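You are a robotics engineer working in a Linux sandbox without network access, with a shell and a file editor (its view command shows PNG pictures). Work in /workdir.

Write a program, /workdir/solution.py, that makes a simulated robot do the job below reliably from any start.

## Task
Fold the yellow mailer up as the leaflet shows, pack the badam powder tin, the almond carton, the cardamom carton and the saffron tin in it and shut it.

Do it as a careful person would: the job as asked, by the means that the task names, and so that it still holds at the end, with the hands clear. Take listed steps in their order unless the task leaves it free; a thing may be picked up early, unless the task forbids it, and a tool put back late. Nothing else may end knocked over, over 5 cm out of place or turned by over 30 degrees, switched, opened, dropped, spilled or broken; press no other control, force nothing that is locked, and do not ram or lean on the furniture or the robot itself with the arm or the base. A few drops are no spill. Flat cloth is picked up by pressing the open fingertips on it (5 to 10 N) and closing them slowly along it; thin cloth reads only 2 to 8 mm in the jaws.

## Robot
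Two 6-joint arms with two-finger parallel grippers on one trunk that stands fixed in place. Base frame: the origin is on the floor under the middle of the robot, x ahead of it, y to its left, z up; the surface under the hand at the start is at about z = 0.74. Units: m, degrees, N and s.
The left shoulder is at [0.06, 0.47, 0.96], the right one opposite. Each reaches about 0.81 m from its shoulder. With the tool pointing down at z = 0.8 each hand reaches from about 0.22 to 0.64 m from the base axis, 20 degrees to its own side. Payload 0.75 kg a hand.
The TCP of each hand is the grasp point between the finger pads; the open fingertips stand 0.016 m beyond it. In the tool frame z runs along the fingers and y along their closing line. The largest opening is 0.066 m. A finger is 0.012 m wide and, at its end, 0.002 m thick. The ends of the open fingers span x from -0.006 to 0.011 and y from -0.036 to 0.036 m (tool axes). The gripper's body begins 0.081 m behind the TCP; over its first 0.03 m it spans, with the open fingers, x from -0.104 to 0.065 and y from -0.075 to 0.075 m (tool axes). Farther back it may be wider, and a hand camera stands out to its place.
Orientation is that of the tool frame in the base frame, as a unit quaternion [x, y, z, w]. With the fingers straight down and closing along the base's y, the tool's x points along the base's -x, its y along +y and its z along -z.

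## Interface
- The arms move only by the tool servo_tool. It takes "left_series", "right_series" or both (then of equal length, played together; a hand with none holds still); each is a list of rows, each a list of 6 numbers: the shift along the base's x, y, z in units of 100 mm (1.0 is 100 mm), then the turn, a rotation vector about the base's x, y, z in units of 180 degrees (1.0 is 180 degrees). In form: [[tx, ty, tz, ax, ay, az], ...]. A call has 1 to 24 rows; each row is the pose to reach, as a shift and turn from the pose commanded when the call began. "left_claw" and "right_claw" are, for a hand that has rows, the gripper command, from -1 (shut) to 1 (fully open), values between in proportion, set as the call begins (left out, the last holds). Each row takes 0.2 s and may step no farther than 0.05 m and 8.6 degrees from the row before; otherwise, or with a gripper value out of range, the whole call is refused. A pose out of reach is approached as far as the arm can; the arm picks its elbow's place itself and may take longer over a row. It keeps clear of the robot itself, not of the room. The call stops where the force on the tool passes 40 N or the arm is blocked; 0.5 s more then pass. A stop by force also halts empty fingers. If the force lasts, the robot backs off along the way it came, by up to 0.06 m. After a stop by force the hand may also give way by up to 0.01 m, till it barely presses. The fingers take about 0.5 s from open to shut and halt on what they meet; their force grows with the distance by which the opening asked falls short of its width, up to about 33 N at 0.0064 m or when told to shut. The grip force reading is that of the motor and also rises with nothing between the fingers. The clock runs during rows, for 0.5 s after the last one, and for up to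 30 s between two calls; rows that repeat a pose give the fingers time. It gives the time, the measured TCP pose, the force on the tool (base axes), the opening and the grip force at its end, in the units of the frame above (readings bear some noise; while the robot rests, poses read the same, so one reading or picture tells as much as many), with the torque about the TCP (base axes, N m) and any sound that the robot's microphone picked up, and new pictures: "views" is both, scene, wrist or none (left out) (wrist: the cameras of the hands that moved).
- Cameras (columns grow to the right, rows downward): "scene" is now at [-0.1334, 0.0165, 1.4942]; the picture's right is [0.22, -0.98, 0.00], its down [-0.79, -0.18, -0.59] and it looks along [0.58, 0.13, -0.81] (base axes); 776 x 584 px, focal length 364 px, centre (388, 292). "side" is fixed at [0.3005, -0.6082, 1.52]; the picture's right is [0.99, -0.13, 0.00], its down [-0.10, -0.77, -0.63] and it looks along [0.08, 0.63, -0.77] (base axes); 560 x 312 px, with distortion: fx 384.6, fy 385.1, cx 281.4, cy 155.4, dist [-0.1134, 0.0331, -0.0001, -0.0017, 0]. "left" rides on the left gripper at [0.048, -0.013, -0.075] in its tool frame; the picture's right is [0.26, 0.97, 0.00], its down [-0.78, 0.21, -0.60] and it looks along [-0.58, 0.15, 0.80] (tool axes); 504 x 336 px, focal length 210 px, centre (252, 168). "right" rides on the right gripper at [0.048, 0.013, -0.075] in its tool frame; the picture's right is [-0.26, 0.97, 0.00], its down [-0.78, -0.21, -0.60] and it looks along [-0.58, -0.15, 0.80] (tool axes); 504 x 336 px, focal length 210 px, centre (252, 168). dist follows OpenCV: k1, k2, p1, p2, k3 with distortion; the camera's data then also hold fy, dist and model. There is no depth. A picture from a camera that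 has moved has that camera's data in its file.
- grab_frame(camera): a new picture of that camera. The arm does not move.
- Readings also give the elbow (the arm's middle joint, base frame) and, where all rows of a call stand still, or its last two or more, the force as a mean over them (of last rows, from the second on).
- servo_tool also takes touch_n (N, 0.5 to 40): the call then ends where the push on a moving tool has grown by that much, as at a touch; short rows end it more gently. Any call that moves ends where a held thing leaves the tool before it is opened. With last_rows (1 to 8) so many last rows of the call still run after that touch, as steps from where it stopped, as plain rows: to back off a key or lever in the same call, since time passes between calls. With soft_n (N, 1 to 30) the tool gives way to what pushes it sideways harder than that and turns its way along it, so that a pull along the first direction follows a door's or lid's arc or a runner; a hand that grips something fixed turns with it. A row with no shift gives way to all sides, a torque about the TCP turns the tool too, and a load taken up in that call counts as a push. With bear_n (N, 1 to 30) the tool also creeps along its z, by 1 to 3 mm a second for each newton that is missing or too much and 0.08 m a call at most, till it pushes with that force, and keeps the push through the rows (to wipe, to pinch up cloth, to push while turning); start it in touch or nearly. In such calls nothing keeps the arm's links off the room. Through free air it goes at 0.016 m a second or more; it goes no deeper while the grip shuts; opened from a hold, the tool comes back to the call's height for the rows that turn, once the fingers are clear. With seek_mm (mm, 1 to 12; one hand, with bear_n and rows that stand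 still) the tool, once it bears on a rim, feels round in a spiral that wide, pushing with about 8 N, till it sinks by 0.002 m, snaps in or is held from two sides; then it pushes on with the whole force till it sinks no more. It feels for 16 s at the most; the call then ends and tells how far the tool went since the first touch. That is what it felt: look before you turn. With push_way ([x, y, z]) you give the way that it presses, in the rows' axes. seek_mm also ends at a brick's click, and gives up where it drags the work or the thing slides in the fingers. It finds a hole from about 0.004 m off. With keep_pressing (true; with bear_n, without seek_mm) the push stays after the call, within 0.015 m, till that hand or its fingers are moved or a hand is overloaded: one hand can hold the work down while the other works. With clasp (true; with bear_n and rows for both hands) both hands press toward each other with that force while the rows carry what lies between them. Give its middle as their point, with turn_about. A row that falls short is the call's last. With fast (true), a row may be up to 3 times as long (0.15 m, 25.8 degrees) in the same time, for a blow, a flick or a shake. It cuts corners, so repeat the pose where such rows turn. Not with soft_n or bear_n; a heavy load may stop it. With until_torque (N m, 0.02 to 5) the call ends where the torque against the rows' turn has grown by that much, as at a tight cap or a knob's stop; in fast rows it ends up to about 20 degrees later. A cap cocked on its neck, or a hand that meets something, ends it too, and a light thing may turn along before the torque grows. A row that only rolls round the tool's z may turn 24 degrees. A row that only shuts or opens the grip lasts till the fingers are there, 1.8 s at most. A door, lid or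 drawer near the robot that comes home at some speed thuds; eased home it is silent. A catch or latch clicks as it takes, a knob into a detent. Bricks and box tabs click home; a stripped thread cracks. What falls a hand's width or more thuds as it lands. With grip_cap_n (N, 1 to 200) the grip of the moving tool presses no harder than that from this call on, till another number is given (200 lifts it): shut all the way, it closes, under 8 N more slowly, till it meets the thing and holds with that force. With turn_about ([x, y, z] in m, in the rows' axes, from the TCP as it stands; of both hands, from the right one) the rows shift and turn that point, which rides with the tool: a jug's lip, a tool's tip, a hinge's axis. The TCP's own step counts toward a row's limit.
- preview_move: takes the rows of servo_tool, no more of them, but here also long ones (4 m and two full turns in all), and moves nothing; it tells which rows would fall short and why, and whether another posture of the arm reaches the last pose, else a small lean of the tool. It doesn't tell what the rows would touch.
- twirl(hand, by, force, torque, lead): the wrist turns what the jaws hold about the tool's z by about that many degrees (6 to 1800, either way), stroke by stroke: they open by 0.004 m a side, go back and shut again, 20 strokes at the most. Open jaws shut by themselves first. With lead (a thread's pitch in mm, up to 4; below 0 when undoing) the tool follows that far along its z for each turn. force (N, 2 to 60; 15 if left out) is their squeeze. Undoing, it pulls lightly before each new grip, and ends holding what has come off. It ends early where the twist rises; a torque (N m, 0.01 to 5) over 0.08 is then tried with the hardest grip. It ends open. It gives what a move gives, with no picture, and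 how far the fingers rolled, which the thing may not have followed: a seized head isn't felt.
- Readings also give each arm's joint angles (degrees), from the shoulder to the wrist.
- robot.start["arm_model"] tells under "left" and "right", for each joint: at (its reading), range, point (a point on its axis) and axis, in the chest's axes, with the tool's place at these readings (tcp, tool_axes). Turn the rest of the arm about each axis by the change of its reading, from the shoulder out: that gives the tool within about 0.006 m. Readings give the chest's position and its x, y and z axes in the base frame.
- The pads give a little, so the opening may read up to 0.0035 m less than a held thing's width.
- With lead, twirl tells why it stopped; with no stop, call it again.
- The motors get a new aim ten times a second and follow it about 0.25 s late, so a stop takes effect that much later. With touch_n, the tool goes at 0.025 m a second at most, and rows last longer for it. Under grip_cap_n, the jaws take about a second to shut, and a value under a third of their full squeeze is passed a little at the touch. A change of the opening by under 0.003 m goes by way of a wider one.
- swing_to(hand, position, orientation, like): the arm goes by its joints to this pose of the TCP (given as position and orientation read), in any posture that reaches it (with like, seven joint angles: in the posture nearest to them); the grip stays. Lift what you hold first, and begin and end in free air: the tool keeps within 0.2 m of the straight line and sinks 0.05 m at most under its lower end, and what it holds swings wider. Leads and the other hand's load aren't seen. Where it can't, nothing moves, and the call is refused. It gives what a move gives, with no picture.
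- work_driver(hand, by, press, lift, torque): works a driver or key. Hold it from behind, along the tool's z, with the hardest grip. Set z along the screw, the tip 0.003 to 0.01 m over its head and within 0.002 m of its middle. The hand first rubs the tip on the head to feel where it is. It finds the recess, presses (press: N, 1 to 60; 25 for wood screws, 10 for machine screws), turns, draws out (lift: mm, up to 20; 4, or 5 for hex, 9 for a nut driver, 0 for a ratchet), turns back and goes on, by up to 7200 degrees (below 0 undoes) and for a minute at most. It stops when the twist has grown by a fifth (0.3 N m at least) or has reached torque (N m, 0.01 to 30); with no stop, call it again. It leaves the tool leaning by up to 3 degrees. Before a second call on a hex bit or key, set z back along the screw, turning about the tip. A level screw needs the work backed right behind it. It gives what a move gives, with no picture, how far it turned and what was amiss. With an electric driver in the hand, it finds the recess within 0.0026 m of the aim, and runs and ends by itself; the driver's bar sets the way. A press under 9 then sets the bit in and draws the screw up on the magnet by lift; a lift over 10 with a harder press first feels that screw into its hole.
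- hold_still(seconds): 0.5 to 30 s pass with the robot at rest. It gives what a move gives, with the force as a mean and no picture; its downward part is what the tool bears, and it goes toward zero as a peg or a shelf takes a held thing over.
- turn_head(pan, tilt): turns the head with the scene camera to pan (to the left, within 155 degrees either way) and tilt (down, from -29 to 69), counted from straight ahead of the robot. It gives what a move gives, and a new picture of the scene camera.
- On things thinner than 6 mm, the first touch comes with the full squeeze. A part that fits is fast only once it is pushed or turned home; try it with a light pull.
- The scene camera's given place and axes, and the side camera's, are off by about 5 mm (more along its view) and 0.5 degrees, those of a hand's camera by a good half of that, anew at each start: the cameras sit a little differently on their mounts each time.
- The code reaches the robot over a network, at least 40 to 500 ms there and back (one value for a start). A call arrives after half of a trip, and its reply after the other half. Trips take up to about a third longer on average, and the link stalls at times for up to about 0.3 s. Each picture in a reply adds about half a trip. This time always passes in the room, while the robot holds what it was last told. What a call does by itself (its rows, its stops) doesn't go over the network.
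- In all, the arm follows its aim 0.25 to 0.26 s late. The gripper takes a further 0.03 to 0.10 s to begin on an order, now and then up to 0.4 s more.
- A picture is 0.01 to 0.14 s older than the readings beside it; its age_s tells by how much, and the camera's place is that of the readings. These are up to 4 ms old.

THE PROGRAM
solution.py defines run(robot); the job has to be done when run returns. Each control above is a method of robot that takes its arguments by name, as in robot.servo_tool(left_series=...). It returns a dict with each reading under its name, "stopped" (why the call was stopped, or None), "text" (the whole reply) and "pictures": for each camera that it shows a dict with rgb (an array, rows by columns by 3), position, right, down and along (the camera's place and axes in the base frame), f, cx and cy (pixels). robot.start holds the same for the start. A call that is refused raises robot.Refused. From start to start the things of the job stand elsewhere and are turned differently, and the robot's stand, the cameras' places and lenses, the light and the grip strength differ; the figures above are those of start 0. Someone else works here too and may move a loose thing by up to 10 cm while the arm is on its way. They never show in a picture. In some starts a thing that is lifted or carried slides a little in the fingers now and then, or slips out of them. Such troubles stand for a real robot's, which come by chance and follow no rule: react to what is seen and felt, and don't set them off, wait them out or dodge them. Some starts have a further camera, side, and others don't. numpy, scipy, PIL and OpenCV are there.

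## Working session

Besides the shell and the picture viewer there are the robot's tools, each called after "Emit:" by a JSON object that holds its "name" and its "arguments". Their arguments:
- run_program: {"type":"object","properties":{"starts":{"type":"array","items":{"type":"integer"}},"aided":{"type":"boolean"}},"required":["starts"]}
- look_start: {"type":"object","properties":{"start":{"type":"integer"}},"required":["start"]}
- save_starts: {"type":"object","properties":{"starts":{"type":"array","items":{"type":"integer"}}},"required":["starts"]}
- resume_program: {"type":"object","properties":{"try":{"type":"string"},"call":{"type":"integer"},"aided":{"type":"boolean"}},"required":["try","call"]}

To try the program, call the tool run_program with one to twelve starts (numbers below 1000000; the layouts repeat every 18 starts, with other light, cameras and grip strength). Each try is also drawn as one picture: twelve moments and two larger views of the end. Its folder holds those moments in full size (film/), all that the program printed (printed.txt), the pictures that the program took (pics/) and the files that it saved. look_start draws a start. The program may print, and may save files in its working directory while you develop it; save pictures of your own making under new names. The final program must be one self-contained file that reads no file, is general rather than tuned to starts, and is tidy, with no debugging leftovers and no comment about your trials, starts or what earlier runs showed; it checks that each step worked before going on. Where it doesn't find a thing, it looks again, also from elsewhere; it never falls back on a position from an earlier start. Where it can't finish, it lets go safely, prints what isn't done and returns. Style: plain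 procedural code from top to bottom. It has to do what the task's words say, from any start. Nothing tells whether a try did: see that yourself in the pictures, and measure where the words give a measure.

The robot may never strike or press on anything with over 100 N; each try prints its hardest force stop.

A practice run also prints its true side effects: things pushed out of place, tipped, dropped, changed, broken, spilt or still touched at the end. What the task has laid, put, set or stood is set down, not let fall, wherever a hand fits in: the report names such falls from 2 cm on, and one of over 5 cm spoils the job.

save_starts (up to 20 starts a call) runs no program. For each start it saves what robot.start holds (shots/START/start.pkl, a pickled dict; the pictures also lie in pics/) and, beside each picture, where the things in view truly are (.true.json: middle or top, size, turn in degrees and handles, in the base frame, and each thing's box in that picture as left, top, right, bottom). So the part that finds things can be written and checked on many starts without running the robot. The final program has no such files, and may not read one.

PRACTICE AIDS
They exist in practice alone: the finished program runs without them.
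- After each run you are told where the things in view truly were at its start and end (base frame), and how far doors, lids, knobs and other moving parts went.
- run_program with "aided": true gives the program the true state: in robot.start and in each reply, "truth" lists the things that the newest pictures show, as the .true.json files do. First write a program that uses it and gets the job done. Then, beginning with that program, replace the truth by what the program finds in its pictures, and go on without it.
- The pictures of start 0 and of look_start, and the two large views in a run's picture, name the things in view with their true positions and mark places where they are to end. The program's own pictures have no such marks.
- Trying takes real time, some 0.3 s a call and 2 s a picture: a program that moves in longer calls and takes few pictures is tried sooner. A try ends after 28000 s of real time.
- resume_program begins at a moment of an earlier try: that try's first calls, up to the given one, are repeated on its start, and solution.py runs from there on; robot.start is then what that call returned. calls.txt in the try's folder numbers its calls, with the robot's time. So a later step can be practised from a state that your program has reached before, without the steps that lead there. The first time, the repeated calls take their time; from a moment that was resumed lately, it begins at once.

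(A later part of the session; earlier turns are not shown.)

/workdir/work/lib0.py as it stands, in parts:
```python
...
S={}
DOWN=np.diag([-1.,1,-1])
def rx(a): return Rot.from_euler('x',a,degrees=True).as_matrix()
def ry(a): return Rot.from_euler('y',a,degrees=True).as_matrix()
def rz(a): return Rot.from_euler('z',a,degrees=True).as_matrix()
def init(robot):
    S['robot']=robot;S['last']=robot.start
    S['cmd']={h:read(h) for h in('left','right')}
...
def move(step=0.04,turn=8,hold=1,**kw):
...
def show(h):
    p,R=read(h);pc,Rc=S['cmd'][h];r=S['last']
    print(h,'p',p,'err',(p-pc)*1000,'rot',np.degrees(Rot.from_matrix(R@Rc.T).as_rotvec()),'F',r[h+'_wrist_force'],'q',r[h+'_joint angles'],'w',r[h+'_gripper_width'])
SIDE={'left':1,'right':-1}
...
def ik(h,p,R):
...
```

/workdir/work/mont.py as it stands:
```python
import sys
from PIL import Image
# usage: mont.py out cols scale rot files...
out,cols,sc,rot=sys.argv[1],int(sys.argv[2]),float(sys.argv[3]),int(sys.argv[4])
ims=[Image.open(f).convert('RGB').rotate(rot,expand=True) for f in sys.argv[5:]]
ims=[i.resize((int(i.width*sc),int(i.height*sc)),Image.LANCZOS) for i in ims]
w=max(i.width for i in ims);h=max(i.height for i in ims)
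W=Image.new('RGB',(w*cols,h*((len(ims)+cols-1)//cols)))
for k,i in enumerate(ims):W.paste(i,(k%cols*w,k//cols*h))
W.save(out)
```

View /workdir/work/a.png

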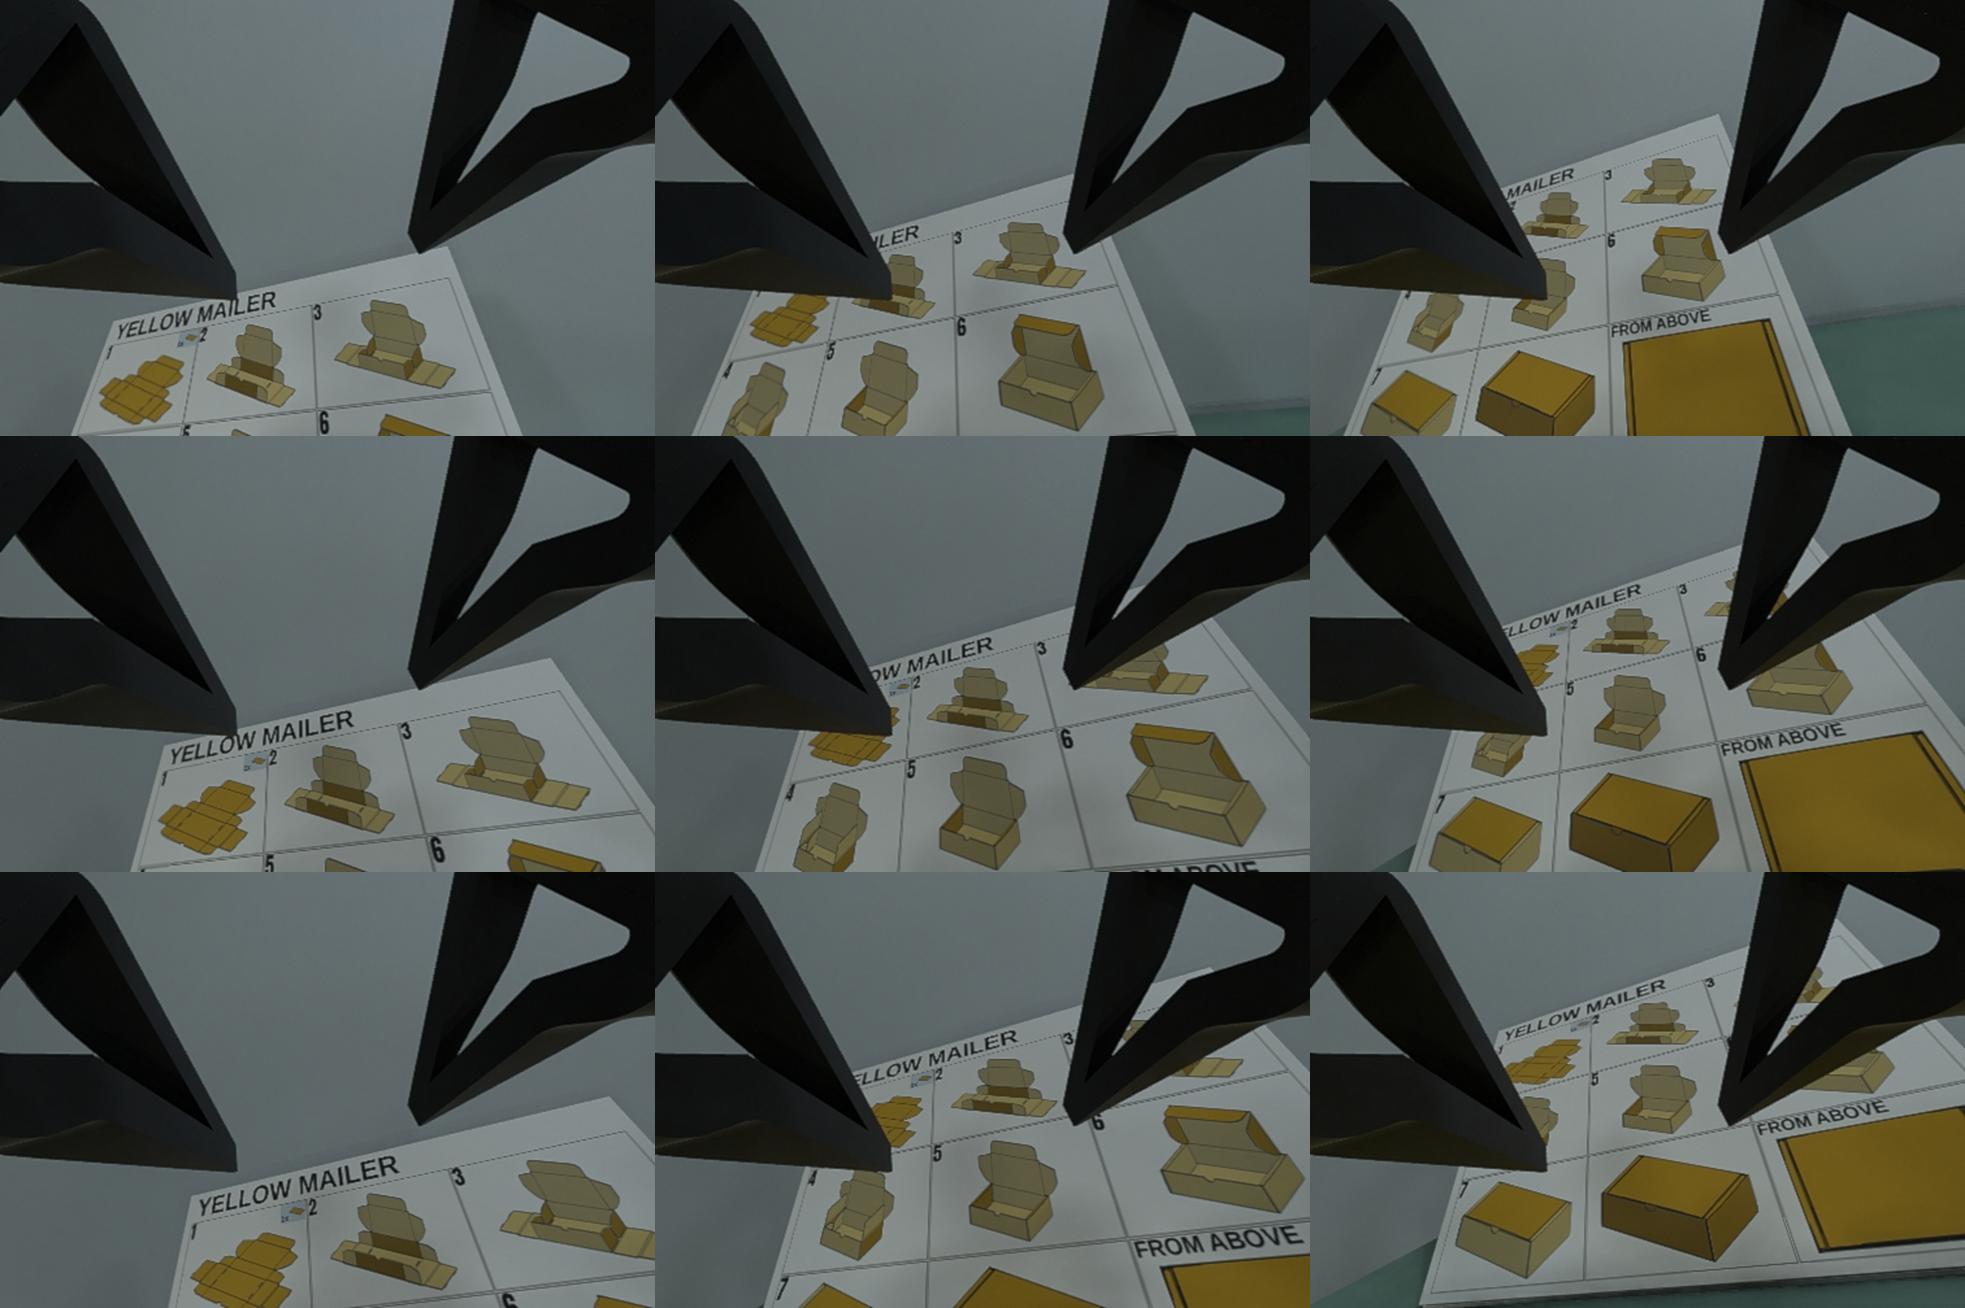

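```bash
cd /workdir; D=runs/005_start1; ls $D/pics/*right.png | tr '\n' ' '; python3 - <<'E'
from PIL import Image,ImageEnhance
import glob
F=sorted(glob.glob('/workdir/runs/005_start1/pics/*right.png'))
g=lambda i:Image.open(F[i]).rotate(180)
W=Image.new('RGB',(1500,1000))
W.paste(g(4).crop((210,200,470,320)).resize((1040,480),Image.BICUBIC),(0,0))
W.paste(g(8).crop((110,170,504,310)).resize((1500,533),Image.BICUBIC),(0,480))
ImageEnhance.Brightness(W).enhance(1.6).save('/workdir/work/a.png')
E
python3 work/mont.py work/b.png 2 1.5 180 $(ls $D/pics/*right.png | sed -n 11,14p)
```

```text
runs/005_start1/pics/000_right.png runs/005_start1/pics/003_right.png runs/005_start1/pics/005_right.png runs/005_start1/pics/006_right.png runs/005_start1/pics/007_right.png runs/005_start1/pics/008_right.png runs/005_start1/pics/010_right.png runs/005_start1/pics/011_right.png runs/005_start1/pics/012_right.png runs/005_start1/pics/013_right.png runs/005_start1/pics/016_right.png runs/005_start1/pics/017_right.png runs/005_start1/pics/019_right.png runs/005_start1/pics/020_right.png 
```

View /workdir/work/a.png

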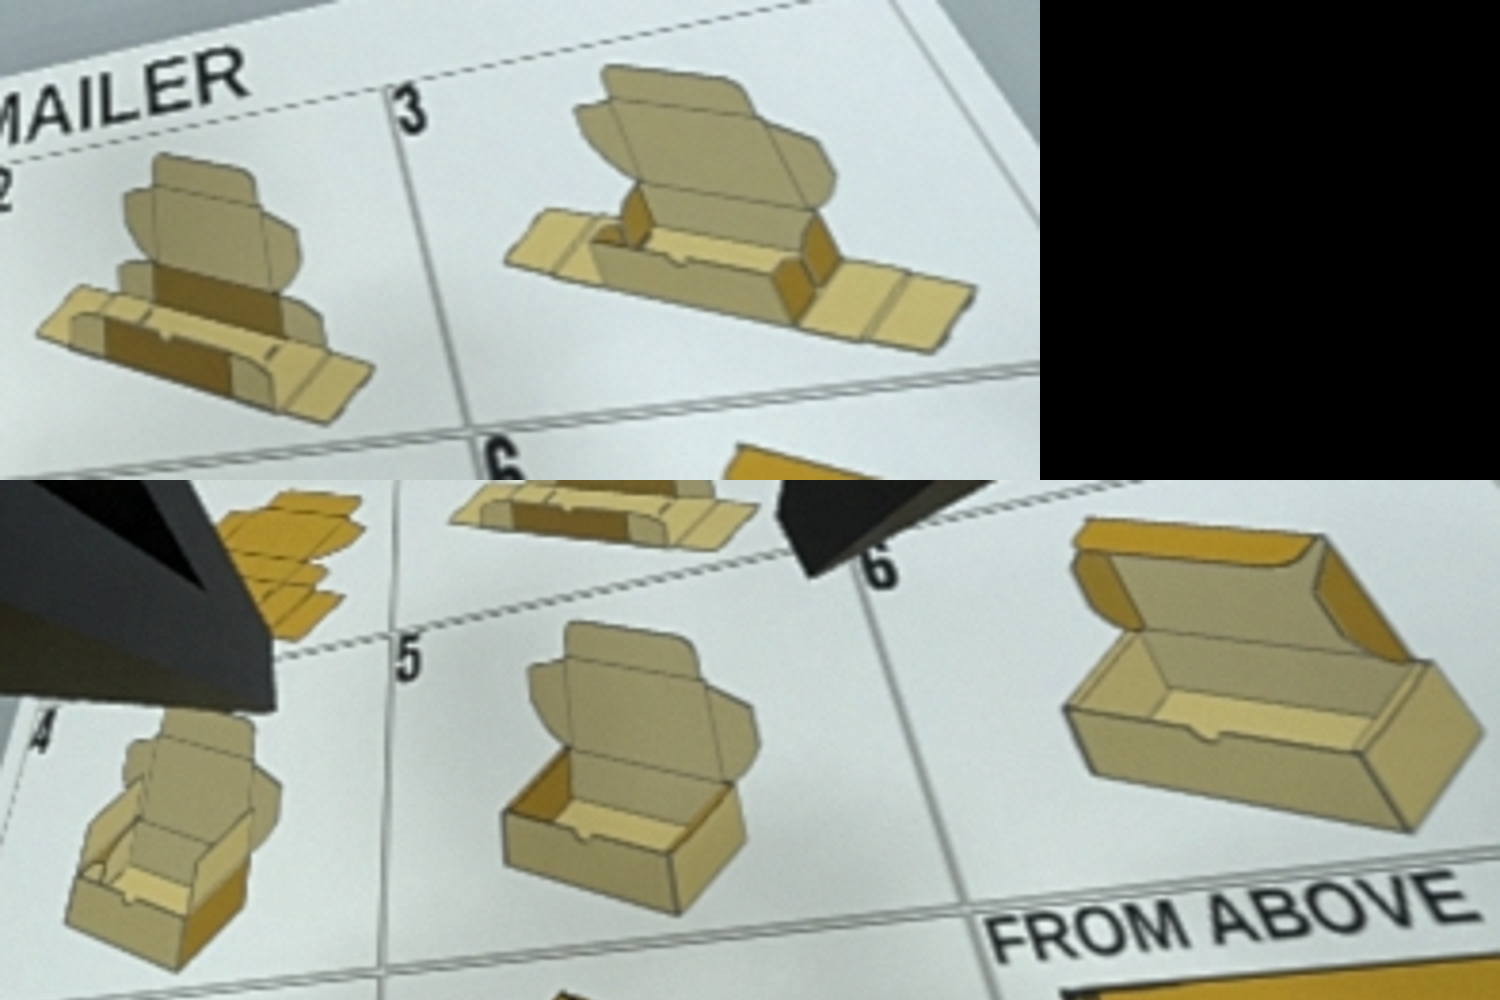

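View /workdir/work/b.png

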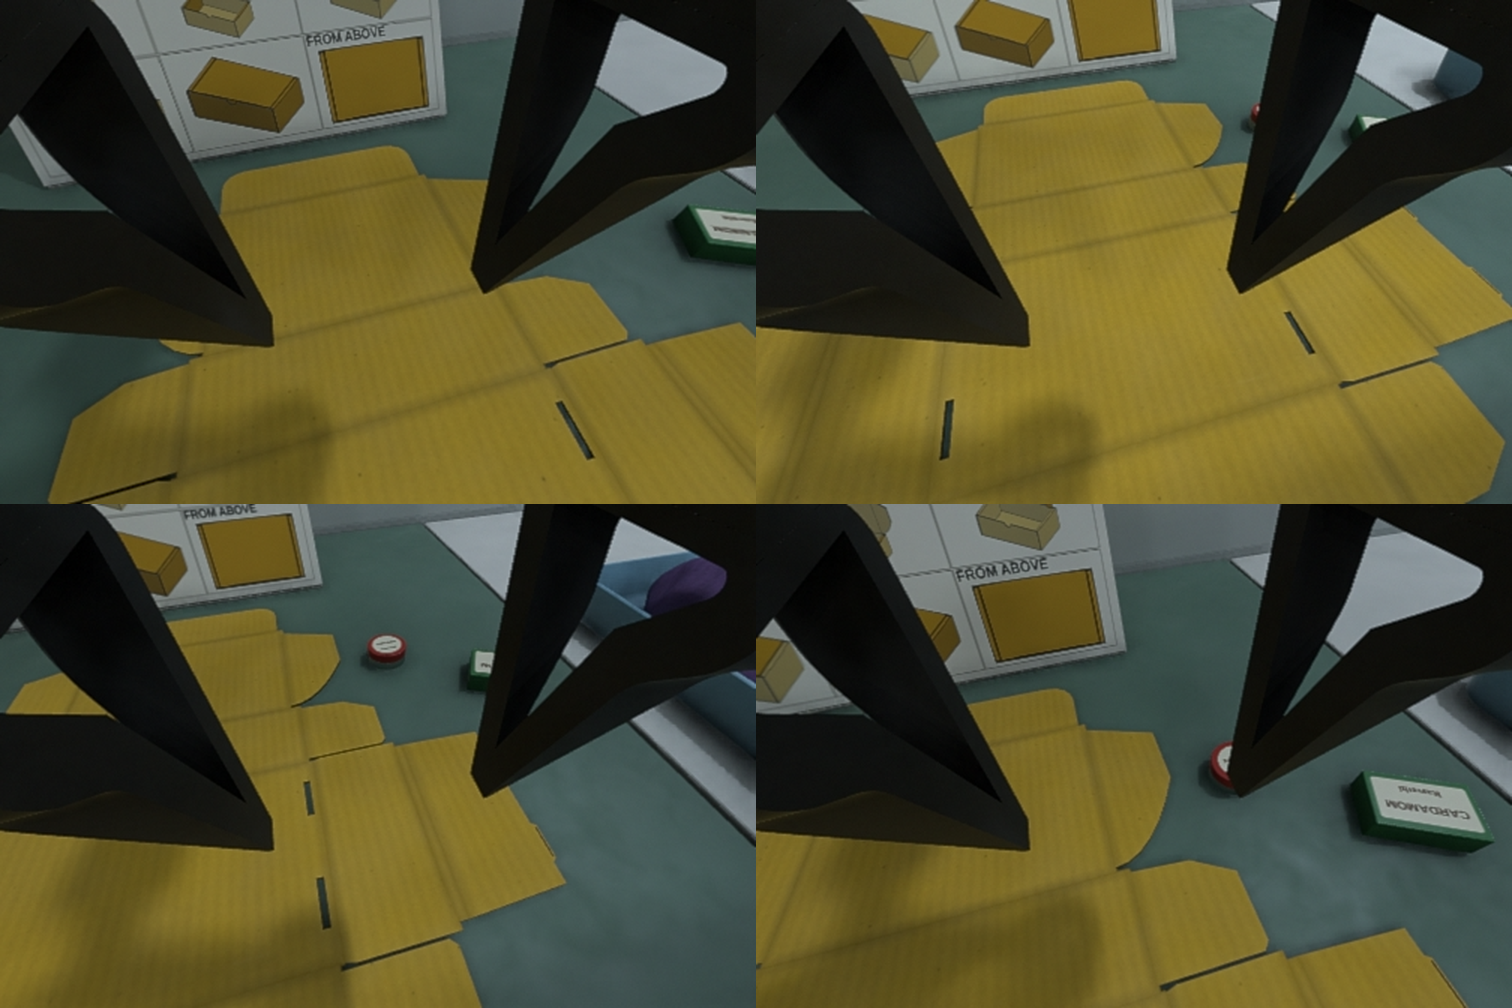

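```bash
cd /workdir; cat > work/geo.py <<'E'
import json,pickle,numpy as np,cv2
np.set_printoptions(precision=4,suppress=True,linewidth=200)
def proj(c,P):
    d=P-np.array(c['position']);z=d@np.array(c['along']);x=d@np.array(c['right'])/z;y=d@np.array(c['down'])/z
    if 'dist' in c:
        k1,k2,p1,p2,k3=c['dist'];r=x*x+y*y;g=1+k1*r+k2*r*r
        x,y=x*g+2*p1*x*y+p2*(r+2*x*x),y*g+p1*(r+2*y*y)+2*p2*x*y
    return np.stack([c['cx']+c['f']*x,c['cy']+c.get('fy',c['f'])*y],-1)
def truth(s):
    T={}
    for c in ['scene','left','right','side']:
        try:
            for t in json.load(open(f'/workdir/shots/{s}/pics/000_{c}.true.json'))['things']: T[t['name']]=t
        except FileNotFoundError: pass
    return T
if __name__=='__main__':
    P={}
    acc=0;wt=0;ref=None
    for s in [1]+list(range(18)):
        T=truth(s);m=T['yellow mailer'];c=np.array(m['centre']);a=np.radians(m['yaw']+90)
        R=np.array([[np.cos(a),-np.sin(a),0],[np.sin(a),np.cos(a),0],[0,0,1]])
        for n,t in T.items():
            if 'pivot' in t:P.setdefault(n,[]).append(np.r_[(t['pivot']-c)@R,(t['centre']-c)@R])
        st=pickle.load(open(f'shots/{s}/start.pkl','rb'))
        U,V=np.mgrid[0.35:-0.17:-0.0005,0.28:-0.28:-0.0005]
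        W=np.stack([U,V,0*U+.002],-1)@R.T+c
        for cam in('scene','side'):
            cc=st['pictures'][cam]
            if cam=='side' and cc['f']/np.linalg.norm(cc['position']-c)<330: continue
            px=proj(cc,W).astype(np.float32)-.5
            im=cv2.remap(cc['rgb'],px[...,0],px[...,1],cv2.INTER_CUBIC).astype(np.float32)
            y=(im[...,0]-im[...,2])/(im.sum(2)+1);ok=((im[...,1]-im[...,0]>6)&(im[...,1]>45)|(im[...,1]-im[...,2]>8)&(im[...,1]>50))
            ok=cv2.erode(cv2.morphologyEx(ok.astype(np.uint8),cv2.MORPH_CLOSE,np.ones((15,15))),np.ones((21,21)))
            y=np.clip((y+.1)/.4,0,1).astype(np.float32)
            if ref is None: ref=y;refok=ok
            else:
                M=np.eye(3,dtype=np.float32)
                sm=lambda x:cv2.resize(x,None,fx=.25,fy=.25,interpolation=cv2.INTER_AREA)
                _,M=cv2.findTransformECC(sm(ref),sm(y),M,cv2.MOTION_HOMOGRAPHY,(3,100,1e-6),sm(ok*cv2.erode(refok,np.ones((61,61)))),7)
                K=np.diag([4,4,1.]);M=K@M@np.linalg.inv(K)
                im=cv2.warpPerspective(im,M,y.shape[::-1],flags=cv2.WARP_INVERSE_MAP|1);ok=cv2.warpPerspective(ok,M,y.shape[::-1],flags=cv2.WARP_INVERSE_MAP)
            acc=acc+im*ok[...,None];wt=wt+ok.astype(float)
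    for n in sorted(P):print(n[14:],len(P[n]),(np.mean(P[n],0)*1000).round(1))
    A=(acc/np.maximum(wt,1)[...,None]*1.5).clip(0,255).astype(np.uint8)
    cv2.imwrite('work/blank.png',A[...,::-1])
E
python3 work/geo.py
```

```text
back wall 9 [66.5  0.2  0.  98.1  0.3  0. ]
front wall 2 [-66.1   0.4   0.  -97.9   0.5   0. ]
left back ear 15 [ 98.8 104.9   0.   96.9 134.8   0. ]
left front ear 11 [-98.7 105.    0.  -96.5 134.8   0. ]
left inner wall 17 [ -0.1 178.1   0.   -0.1 209.2   0. ]
left lid wing 9 [192.7  97.    0.  196.  120.7   0. ]
left outer wall 19 [ -0.  108.4   0.    0.  140.1   0. ]
left wall top 19 [ -0.1 171.5   0.   -0.2 175.1   0. ]
lid 6 [129.1   0.2   0.  194.1   0.4   0. ]
right back ear 13 [  99.  -104.5    0.    97.1 -134.4    0. ]
right front ear 12 [ -98.5 -104.9    0.   -96.6 -134.6    0. ]
right inner wall 14 [   0.3 -178.1    0.     0.4 -209.     0. ]
right lid wing 7 [ 192.9  -96.6    0.   196.  -120.5    0. ]
right outer wall 19 [   0.1 -108.1    0.     0.1 -139.8    0. ]
right wall top 16 [   0.2 -171.1    0.     0.3 -174.6    0. ]
tuck flap 2 [259.1   0.9   0.  286.9   0.8   0. ]
```

View /workdir/work/blank.png

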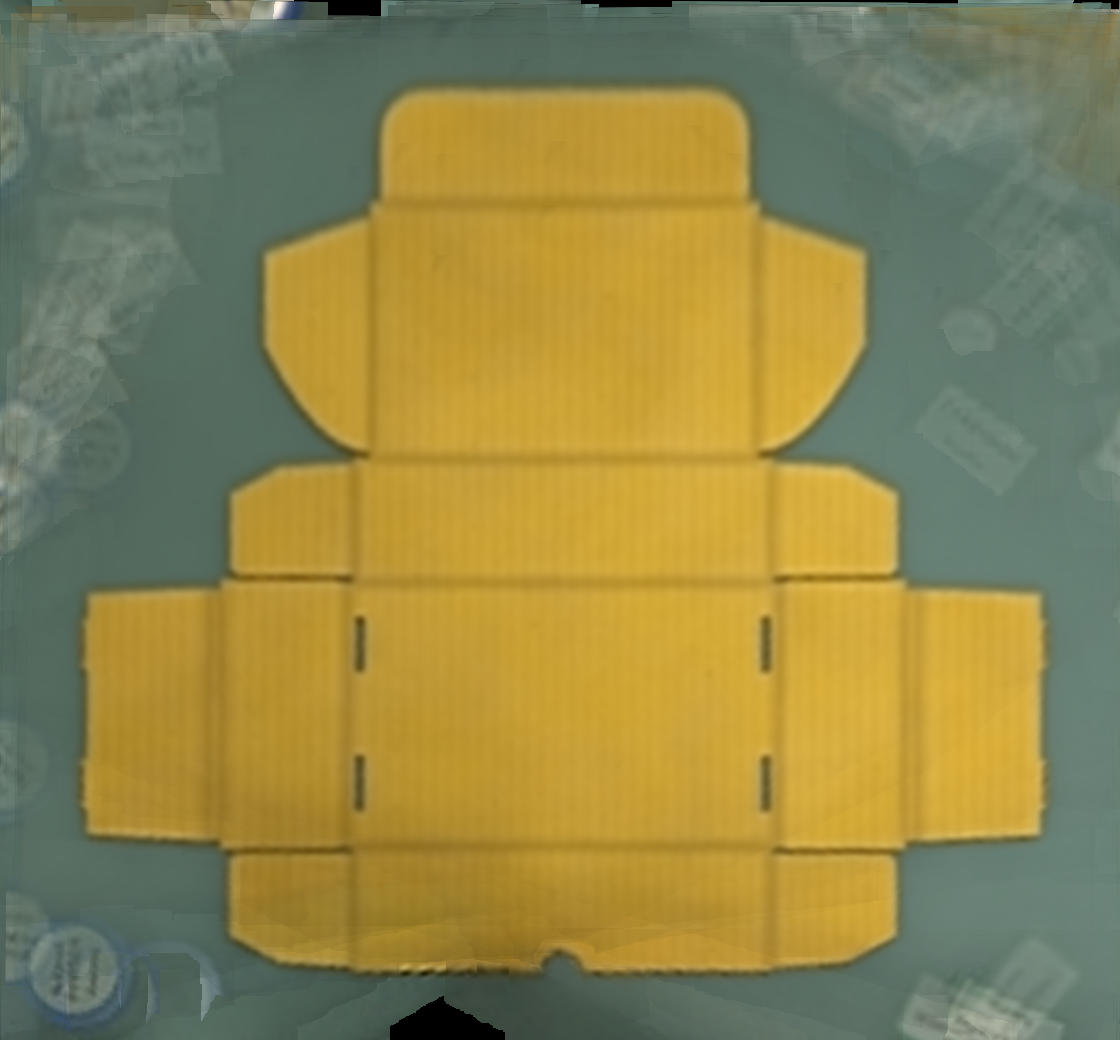

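```bash
cd /workdir; cat > work/t.py <<'E'
from geo import *
out=[]
for s,cam,z in [(1,'side',.74),(6,'side',.74),(8,'side',.74),(9,'side',.74),(1,'side',.82),(1,'scene',.82),(9,'side',.82),(9,'scene',.82)]:
    st=pickle.load(open(f'shots/{s}/start.pkl','rb'))
    X,Y=np.mgrid[0.9:-0.0:-0.002,0.5:-0.5:-0.002]
    px=proj(st['pictures'][cam],np.stack([X,Y,0*X+z],-1)).astype(np.float32)
    im=cv2.remap(st['pictures'][cam]['rgb'],px[...,0],px[...,1],1)
    im=(255*(im/255)**.6).astype(np.uint8)
    for x in (.1,.2,.3,.6,.7): 
        for c in range(0,500,50): cv2.line(im,(c,int((.9-x)/.002)),(c+8,int((.9-x)/.002)),(255,0,0),1)
    out.append(im)
cv2.imwrite('work/a.png',np.vstack([np.hstack(out[:4]),np.hstack(out[4:])])[...,::-1])
E
python3 work/t.py
```

```text
(no output)
```

View /workdir/work/a.png

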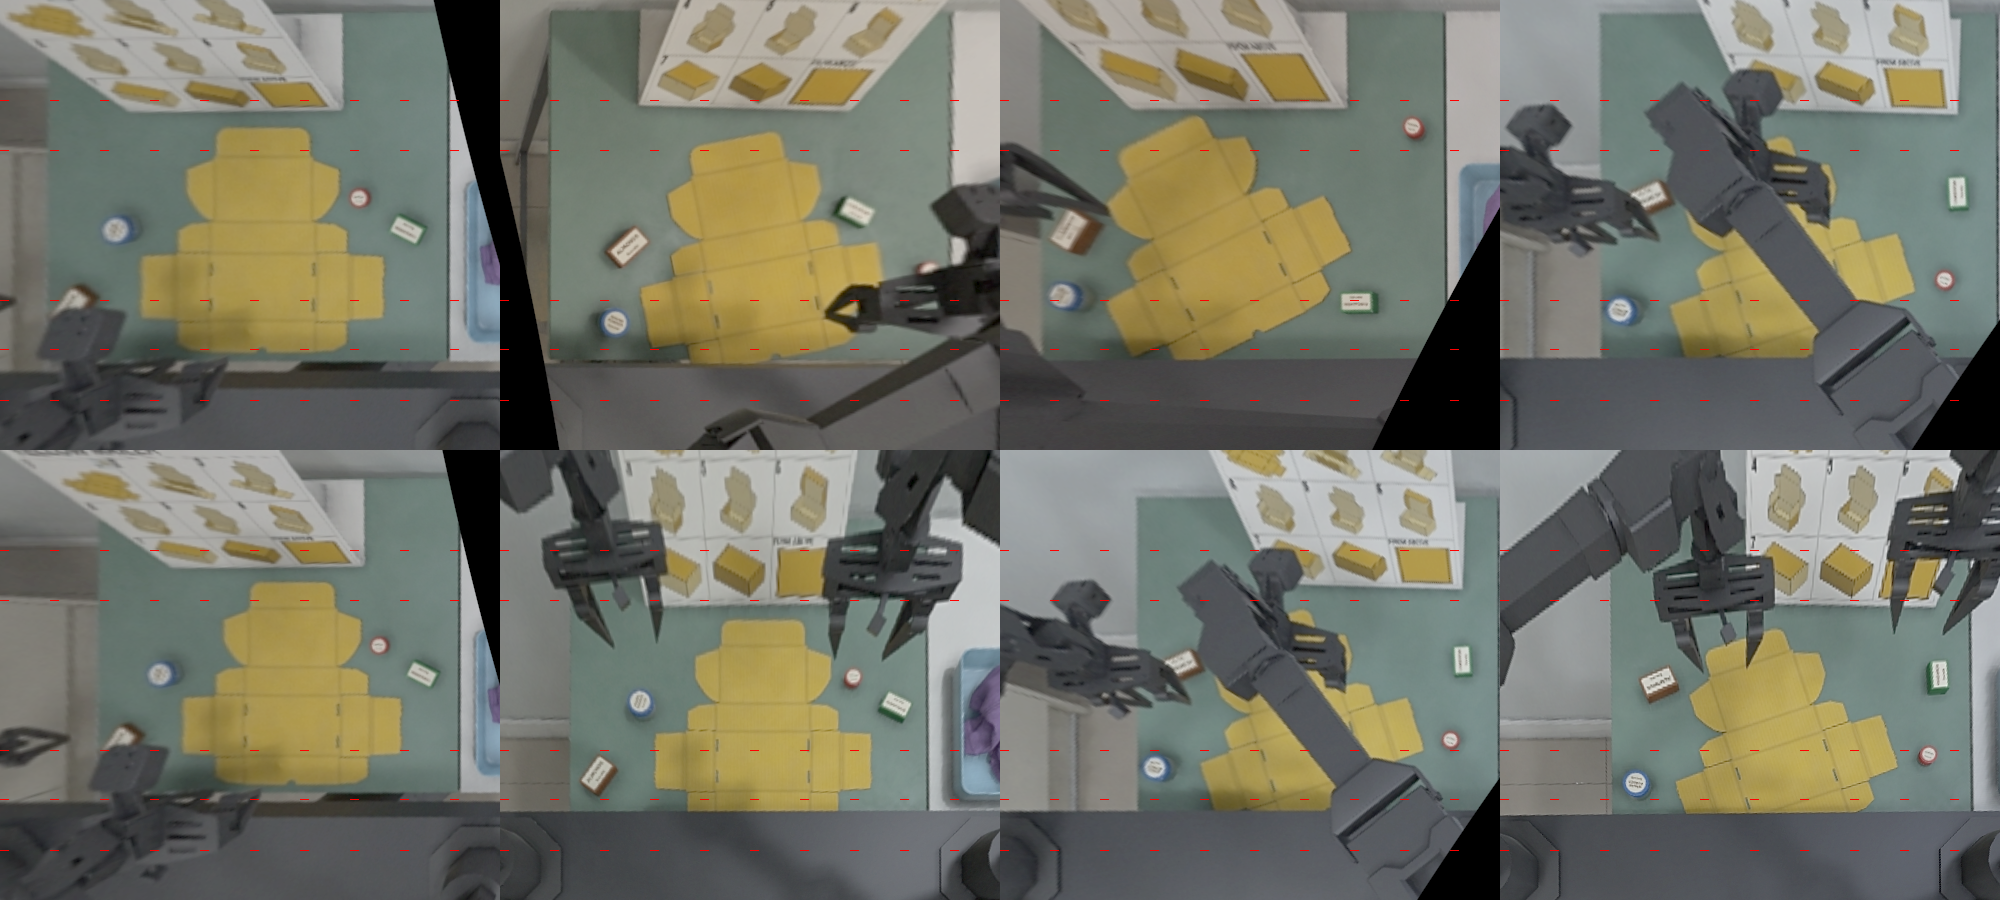

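```bash
cd /workdir
cat work/lib0.py > solution.py; cat >> solution.py <<'E'
def run(robot):
    init(robot)
    rng=np.random.default_rng(0);log=[(dict(S['cmd']),{k:v for k,v in robot.start.items() if k!='pictures'})]
    def go(**k):
        r=move(hold=3,**k);log.append((dict(S['cmd']),{k:v for k,v in r.items() if k!='pictures'}))
        for k in r:
            if 'reach' in k: print(len(log),k,r[k])
    cur={h:np.array([.33,.2*SIDE[h],.95,0,0,0]) for h in SIDE}
    def pose(h,x): return x[:3],rx(x[3])@ry(x[4])@rz(x[5])@DOWN
    for i in range(120):
        for h in SIDE:
            s=SIDE[h]
            while 1:
                x=cur[h]+rng.normal(size=6)*[.06,.06,.06,15,15,25]*rng.choice([1,1,.3,.05])
                q=ik(h,*pose(h,x))
                if .28<x[0]<.55 and .13<x[1]*s<.38 and .84<x[2]<1.02 and -55<x[3]*s<5 and -30<x[4]<10 and abs(x[5])<60 and q is not None and q[3]>35 and 15<q[5]<115: break
            cur[h]=x
        go(**{h:pose(h,cur[h]) for h in SIDE})
    pickle.dump(log,open('log.pkl','wb'))
    move(left=([0.35,0.35,1.0],DOWN),right=([0.35,-0.2,1.05],DOWN))
    robot.turn_head(pan=-20,tilt=25)
    R=rx(80)@DOWN
    move(right=([0.25,-0.03,1.2],R))
    for a in range(-90,100,15):
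        r=move(right=([0.17,-0.03,1.38],R@rz(a)),views='scene',hold=4)
    show('right')
    for a in (90,60,-30):
        r=move(right=([0.17,-0.03,1.38],R@rz(a)),views='scene',hold=6,right_claw=-1)
    show('right')
E
```

```text
(no output)
```

Emit:
{"name": "run_program", "arguments": {"starts": [6], "aided": true}}

```text
start 6: the program ran to its end; ended at 266 s after 139 calls; force stops 0; side effects: none; picture: runs/006_start6/film.png
truly, at the start (base frame, m): yellow mailer middle [0.31, -0.021, 0.741], turned -79.0 degrees; badam powder tin middle [0.255, 0.283, 0.753], turned -114.0 degrees; yellow mailer inside top [0.314, -0.02, 0.743], turned -79.0 degrees; almond carton middle [0.404, 0.254, 0.75], turned -47.0 degrees; cardamom carton middle [0.474, -0.193, 0.749], turned -117.0 degrees; saffron tin middle [0.357, -0.337, 0.748], turned -53.0 degrees; yellow mailer right outer wall middle [0.337, -0.158, 0.741], turned to 0.0 degrees (shut 90.0, open 0.0); yellow mailer right wall top middle [0.344, -0.193, 0.741], turned to 0.0 degrees (shut 90.0, open 0.0); yellow mailer right front ear middle [0.241, -0.172, 0.741], turned to -0.0 degrees (shut 90.0, open 0.0); yellow mailer right inner wall middle [0.35, -0.226, 0.741], turned to 0.0 degrees (shut 90.0, open 0.0); yellow mailer right back ear middle [0.431, -0.135, 0.741], turned to 0.0 degrees (shut 90.0, open 0.0); yellow mailer left outer wall middle [0.284, 0.116, 0.741], turned to 0.0 degrees (shut 90.0, open 0.0); yellow mailer front wall middle [0.214, -0.04, 0.741], turned to 0.0 degrees (shut 90.0, open 0.0); yellow mailer left wall top middle [0.277, 0.151, 0.741], turned to 0.0 degrees (shut 90.0, open 0.0); yellow mailer left front ear middle [0.19, 0.093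, 0.741], turned to -0.0 degrees (shut 90.0, open 0.0); yellow mailer back wall middle [0.407, -0.002, 0.741], turned to -0.0 degrees (shut 90.0, open 0.0)
truly, at the end (base frame, m): yellow mailer middle [0.31, -0.021, 0.741], turned -79.0 degrees; badam powder tin middle [0.255, 0.283, 0.753], turned -114.0 degrees; yellow mailer inside top [0.314, -0.02, 0.743], turned -79.0 degrees; almond carton middle [0.404, 0.254, 0.75], turned -47.0 degrees; cardamom carton middle [0.474, -0.193, 0.749], turned -117.0 degrees; saffron tin middle [0.357, -0.337, 0.748], turned -53.0 degrees; yellow mailer left inner wall middle [0.271, 0.184, 0.741], turned to 0.0 degrees (shut 90.0, open 0.0); yellow mailer left wall top middle [0.277, 0.151, 0.741], turned to 0.0 degrees (shut 90.0, open 0.0); yellow mailer left back ear middle [0.38, 0.13, 0.741], turned to 0.0 degrees (shut 90.0, open 0.0); yellow mailer left outer wall middle [0.284, 0.116, 0.741], turned to 0.0 degrees (shut 90.0, open 0.0); yellow mailer left lid wing middle [0.48, 0.135, 0.741], turned to 0.0 degrees (shut 90.0, open 0.0); yellow mailer left front ear middle [0.19, 0.093, 0.741], turned to -0.0 degrees (shut 90.0, open 0.0); yellow mailer back wall middle [0.407, -0.002, 0.741], turned to -0.0 degrees (shut 90.0, open 0.0)
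truly, parts that move: yellow mailer right outer wall turns from 90 (shut) to 0 (open) degrees: 0 at the start, 0 to 0 on the way, 0 at the end; yellow mailer right wall top turns from 90 (shut) to 0 (open) degrees: 0 at the start, 0 to 0 on the way, 0 at the end; yellow mailer right front ear turns from 90 (shut) to 0 (open) degrees: -0 at the start, -0 to -0 on the way, -0 at the end; yellow mailer right inner wall turns from 90 (shut) to 0 (open) degrees: 0 at the start, 0 to 0 on the way, 0 at the end; yellow mailer right back ear turns from 90 (shut) to 0 (open) degrees: 0 at the start, 0 to 0 on the way, 0 at the end; yellow mailer left outer wall turns from 90 (shut) to 0 (open) degrees: 0 at the start, 0 to 0 on the way, 0 at the end; yellow mailer front wall turns from 90 (shut) to 0 (open) degrees: 0 at the start, 0 to 0 on the way, 0 at the end; yellow mailer left wall top turns from 90 (shut) to 0 (open) degrees: 0 at the start, 0 to 0 on the way, 0 at the end
right p [ 0.1713 -0.0274  1.3804] err [1.3 2.6 0.4] rot [-1.5922 -0.204  -1.0173] F [-4.4, -7.1, -10.0] q [66.4, -8.9, 0.0, 67.9, 30.5, 47.8, 153.4] w 0.0659
right p [ 0.1721 -0.0232  1.3777] err [ 2.1  6.8 -2.3] rot [-0.3689  0.4485 -0.2141] F [-1.6, -0.9, -3.8] q [65.9, -8.8, 0.0, 69.2, 33.8, 46.1, 31.1] w 0.0
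```

```bash
cd /workdir; D=$(ls -d runs/* | tail -1); ls $D; python3 work/mont.py work/a.png 3 .8 0 $(ls $D/pics/*scene.png | sed -n '3p;7p;10p;13p;17p;18p')
```

```text
calls.txt
film
film.png
log.pkl
pics
printed.txt
solution.py
```

View /workdir/work/a.png

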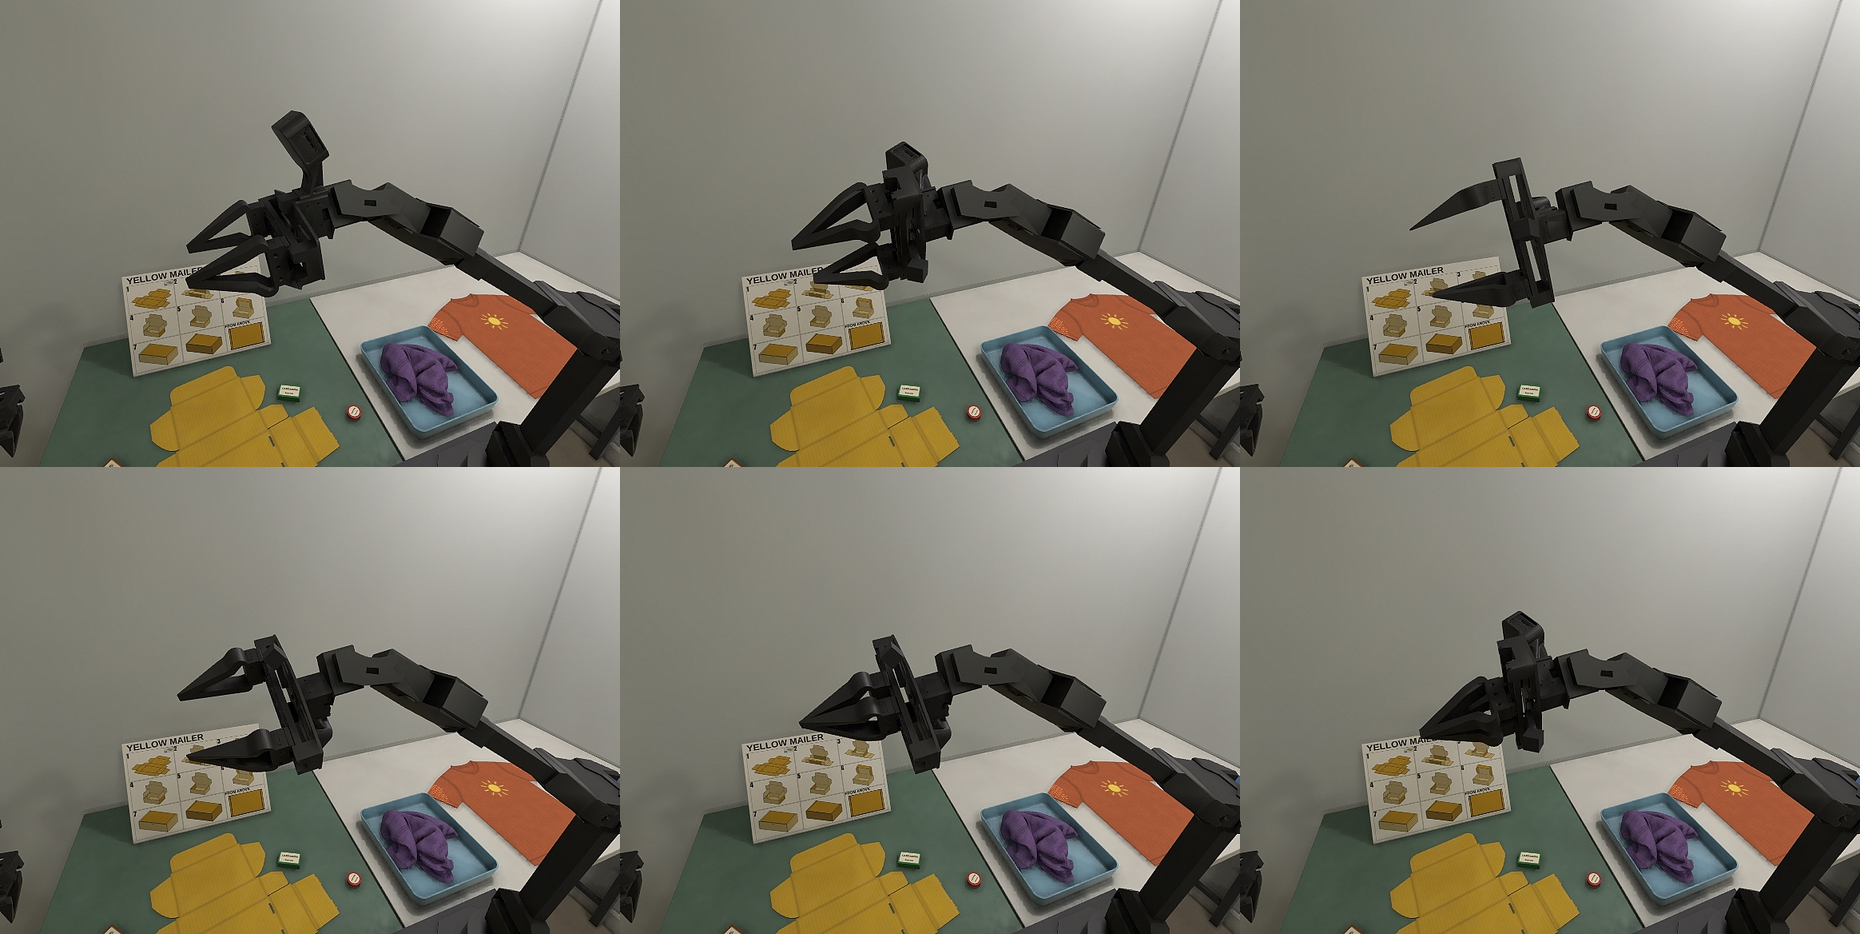

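```bash
cd /workdir; cat > work/t.py <<'E'
from geo import *
from lib0 import *
import glob
F=sorted(glob.glob('runs/006_start6/pics/*scene.png'))[2:]
A=list(range(-90,100,15))+[90,60,-30]
out=[]
for f,a in zip(F,A):
    c=json.load(open(f[:-3]+'json'));R=rx(80)@DOWN@rz(a);p=np.array([.171,-.027,1.38])
    d=(p-.05*R[:,2]-c['position'])@R;ang=np.degrees(np.arctan2(d[1],d[0]));print(a,round(ang),end='; ')
    if a not in(-75,-60,15,30):continue
    Z,X=np.mgrid[-.22:.03:.0004,-.12:.1:.0004]
    P=np.stack([X,0*X+np.sign(-d[1])*.035*(a==-60),Z],-1) if a<0 else np.stack([0*X,X,Z],-1)
    px=proj(c,P@R.T+p).astype(np.float32)
    im=cv2.remap(cv2.imread(f),px[...,0],px[...,1],2);im=(255*(im/255)**.5).astype(np.uint8)
    for i in range(0,625,25):
        for j in range(0,550,25): cv2.circle(im,(j,i),1+(j==300 or i==550),(0,0,255),-1)
    out.append(im)
cv2.imwrite('work/a.png',np.hstack([out[0],out[1],out[3]]))
E
python3 work/t.py; cat > work/fit1.py <<'E'
from lib0 import *
from scipy.optimize import least_squares
log=pickle.load(open('/workdir/runs/006_start6/log.pkl','rb'))
for h in SIDE:
    Q=np.array([r[h+'_joint angles'] for c,r in log])
    Qi=np.array([ik(h,r[h+'_position'],Rot.from_quat(r[h+'_orientation']).as_matrix()) for c,r in log])
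    print('ik(read)-q',(Qi-Q).mean(0),(Qi-Q).std(0))
    Qc=np.array([ik(h,*c[h]) for c,r in log])
    E=Q-Qc;D=np.diff(Qc,axis=0,prepend=Qc[:1])
    for j in (0,1,3,4,5,6):
        print(j,[(round(E[m,j].mean(),2).item(),round(E[m,j].std(),2).item()) for m in (D[:,j]>2,D[:,j]<-2,abs(D[:,j])<.3)])
E
python3 work/fit1.py
```

```text
-90 -62; -75 -77; -60 -92; -45 -107; -30 -122; -15 -137; 0 -152; 15 -167; 30 178; 45 163; 60 148; 75 133; 90 118; 90 118; 60 148; -30 -122; ik(read)-q [-0.0034 -0.0245  0.      0.0315  0.0294 -0.0388  0.0275] [0.0387 0.0425 0.     0.0529 0.12   0.0665 0.1368]
0 [(-0.53, 0.22), (-0.23, 0.26), (-0.38, 0.27)]
1 [(-0.9, 0.24), (1.09, 0.47), (0.05, 0.75)]
3 [(-0.3, 0.38), (0.55, 0.29), (0.05, 0.28)]
4 [(0.14, 0.95), (0.8, 1.06), (0.19, 0.38)]
5 [(0.77, 0.58), (1.21, 0.58), (1.18, 0.57)]
6 [(-0.63, 1.08), (-0.44, 1.31), (-0.08, 0.57)]
ik(read)-q [ 0.0036 -0.0166  0.      0.0192 -0.0215 -0.0225  0.0701] [0.0441 0.0435 0.     0.0626 0.1214 0.0839 0.1391]
0 [(-0.08, 0.41), (0.13, 0.34), (0.13, 0.39)]
1 [(-1.06, 0.21), (0.65, 0.49), (-0.49, 0.65)]
3 [(0.1, 0.41), (1.05, 0.29), (0.51, 0.57)]
4 [(-0.21, 1.31), (0.2, 1.2), (0.01, 1.09)]
5 [(-0.28, 0.6), (0.16, 0.61), (0.12, 0.59)]
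6 [(0.13, 1.13), (0.29, 1.47), (0.17, 2.08)]
```

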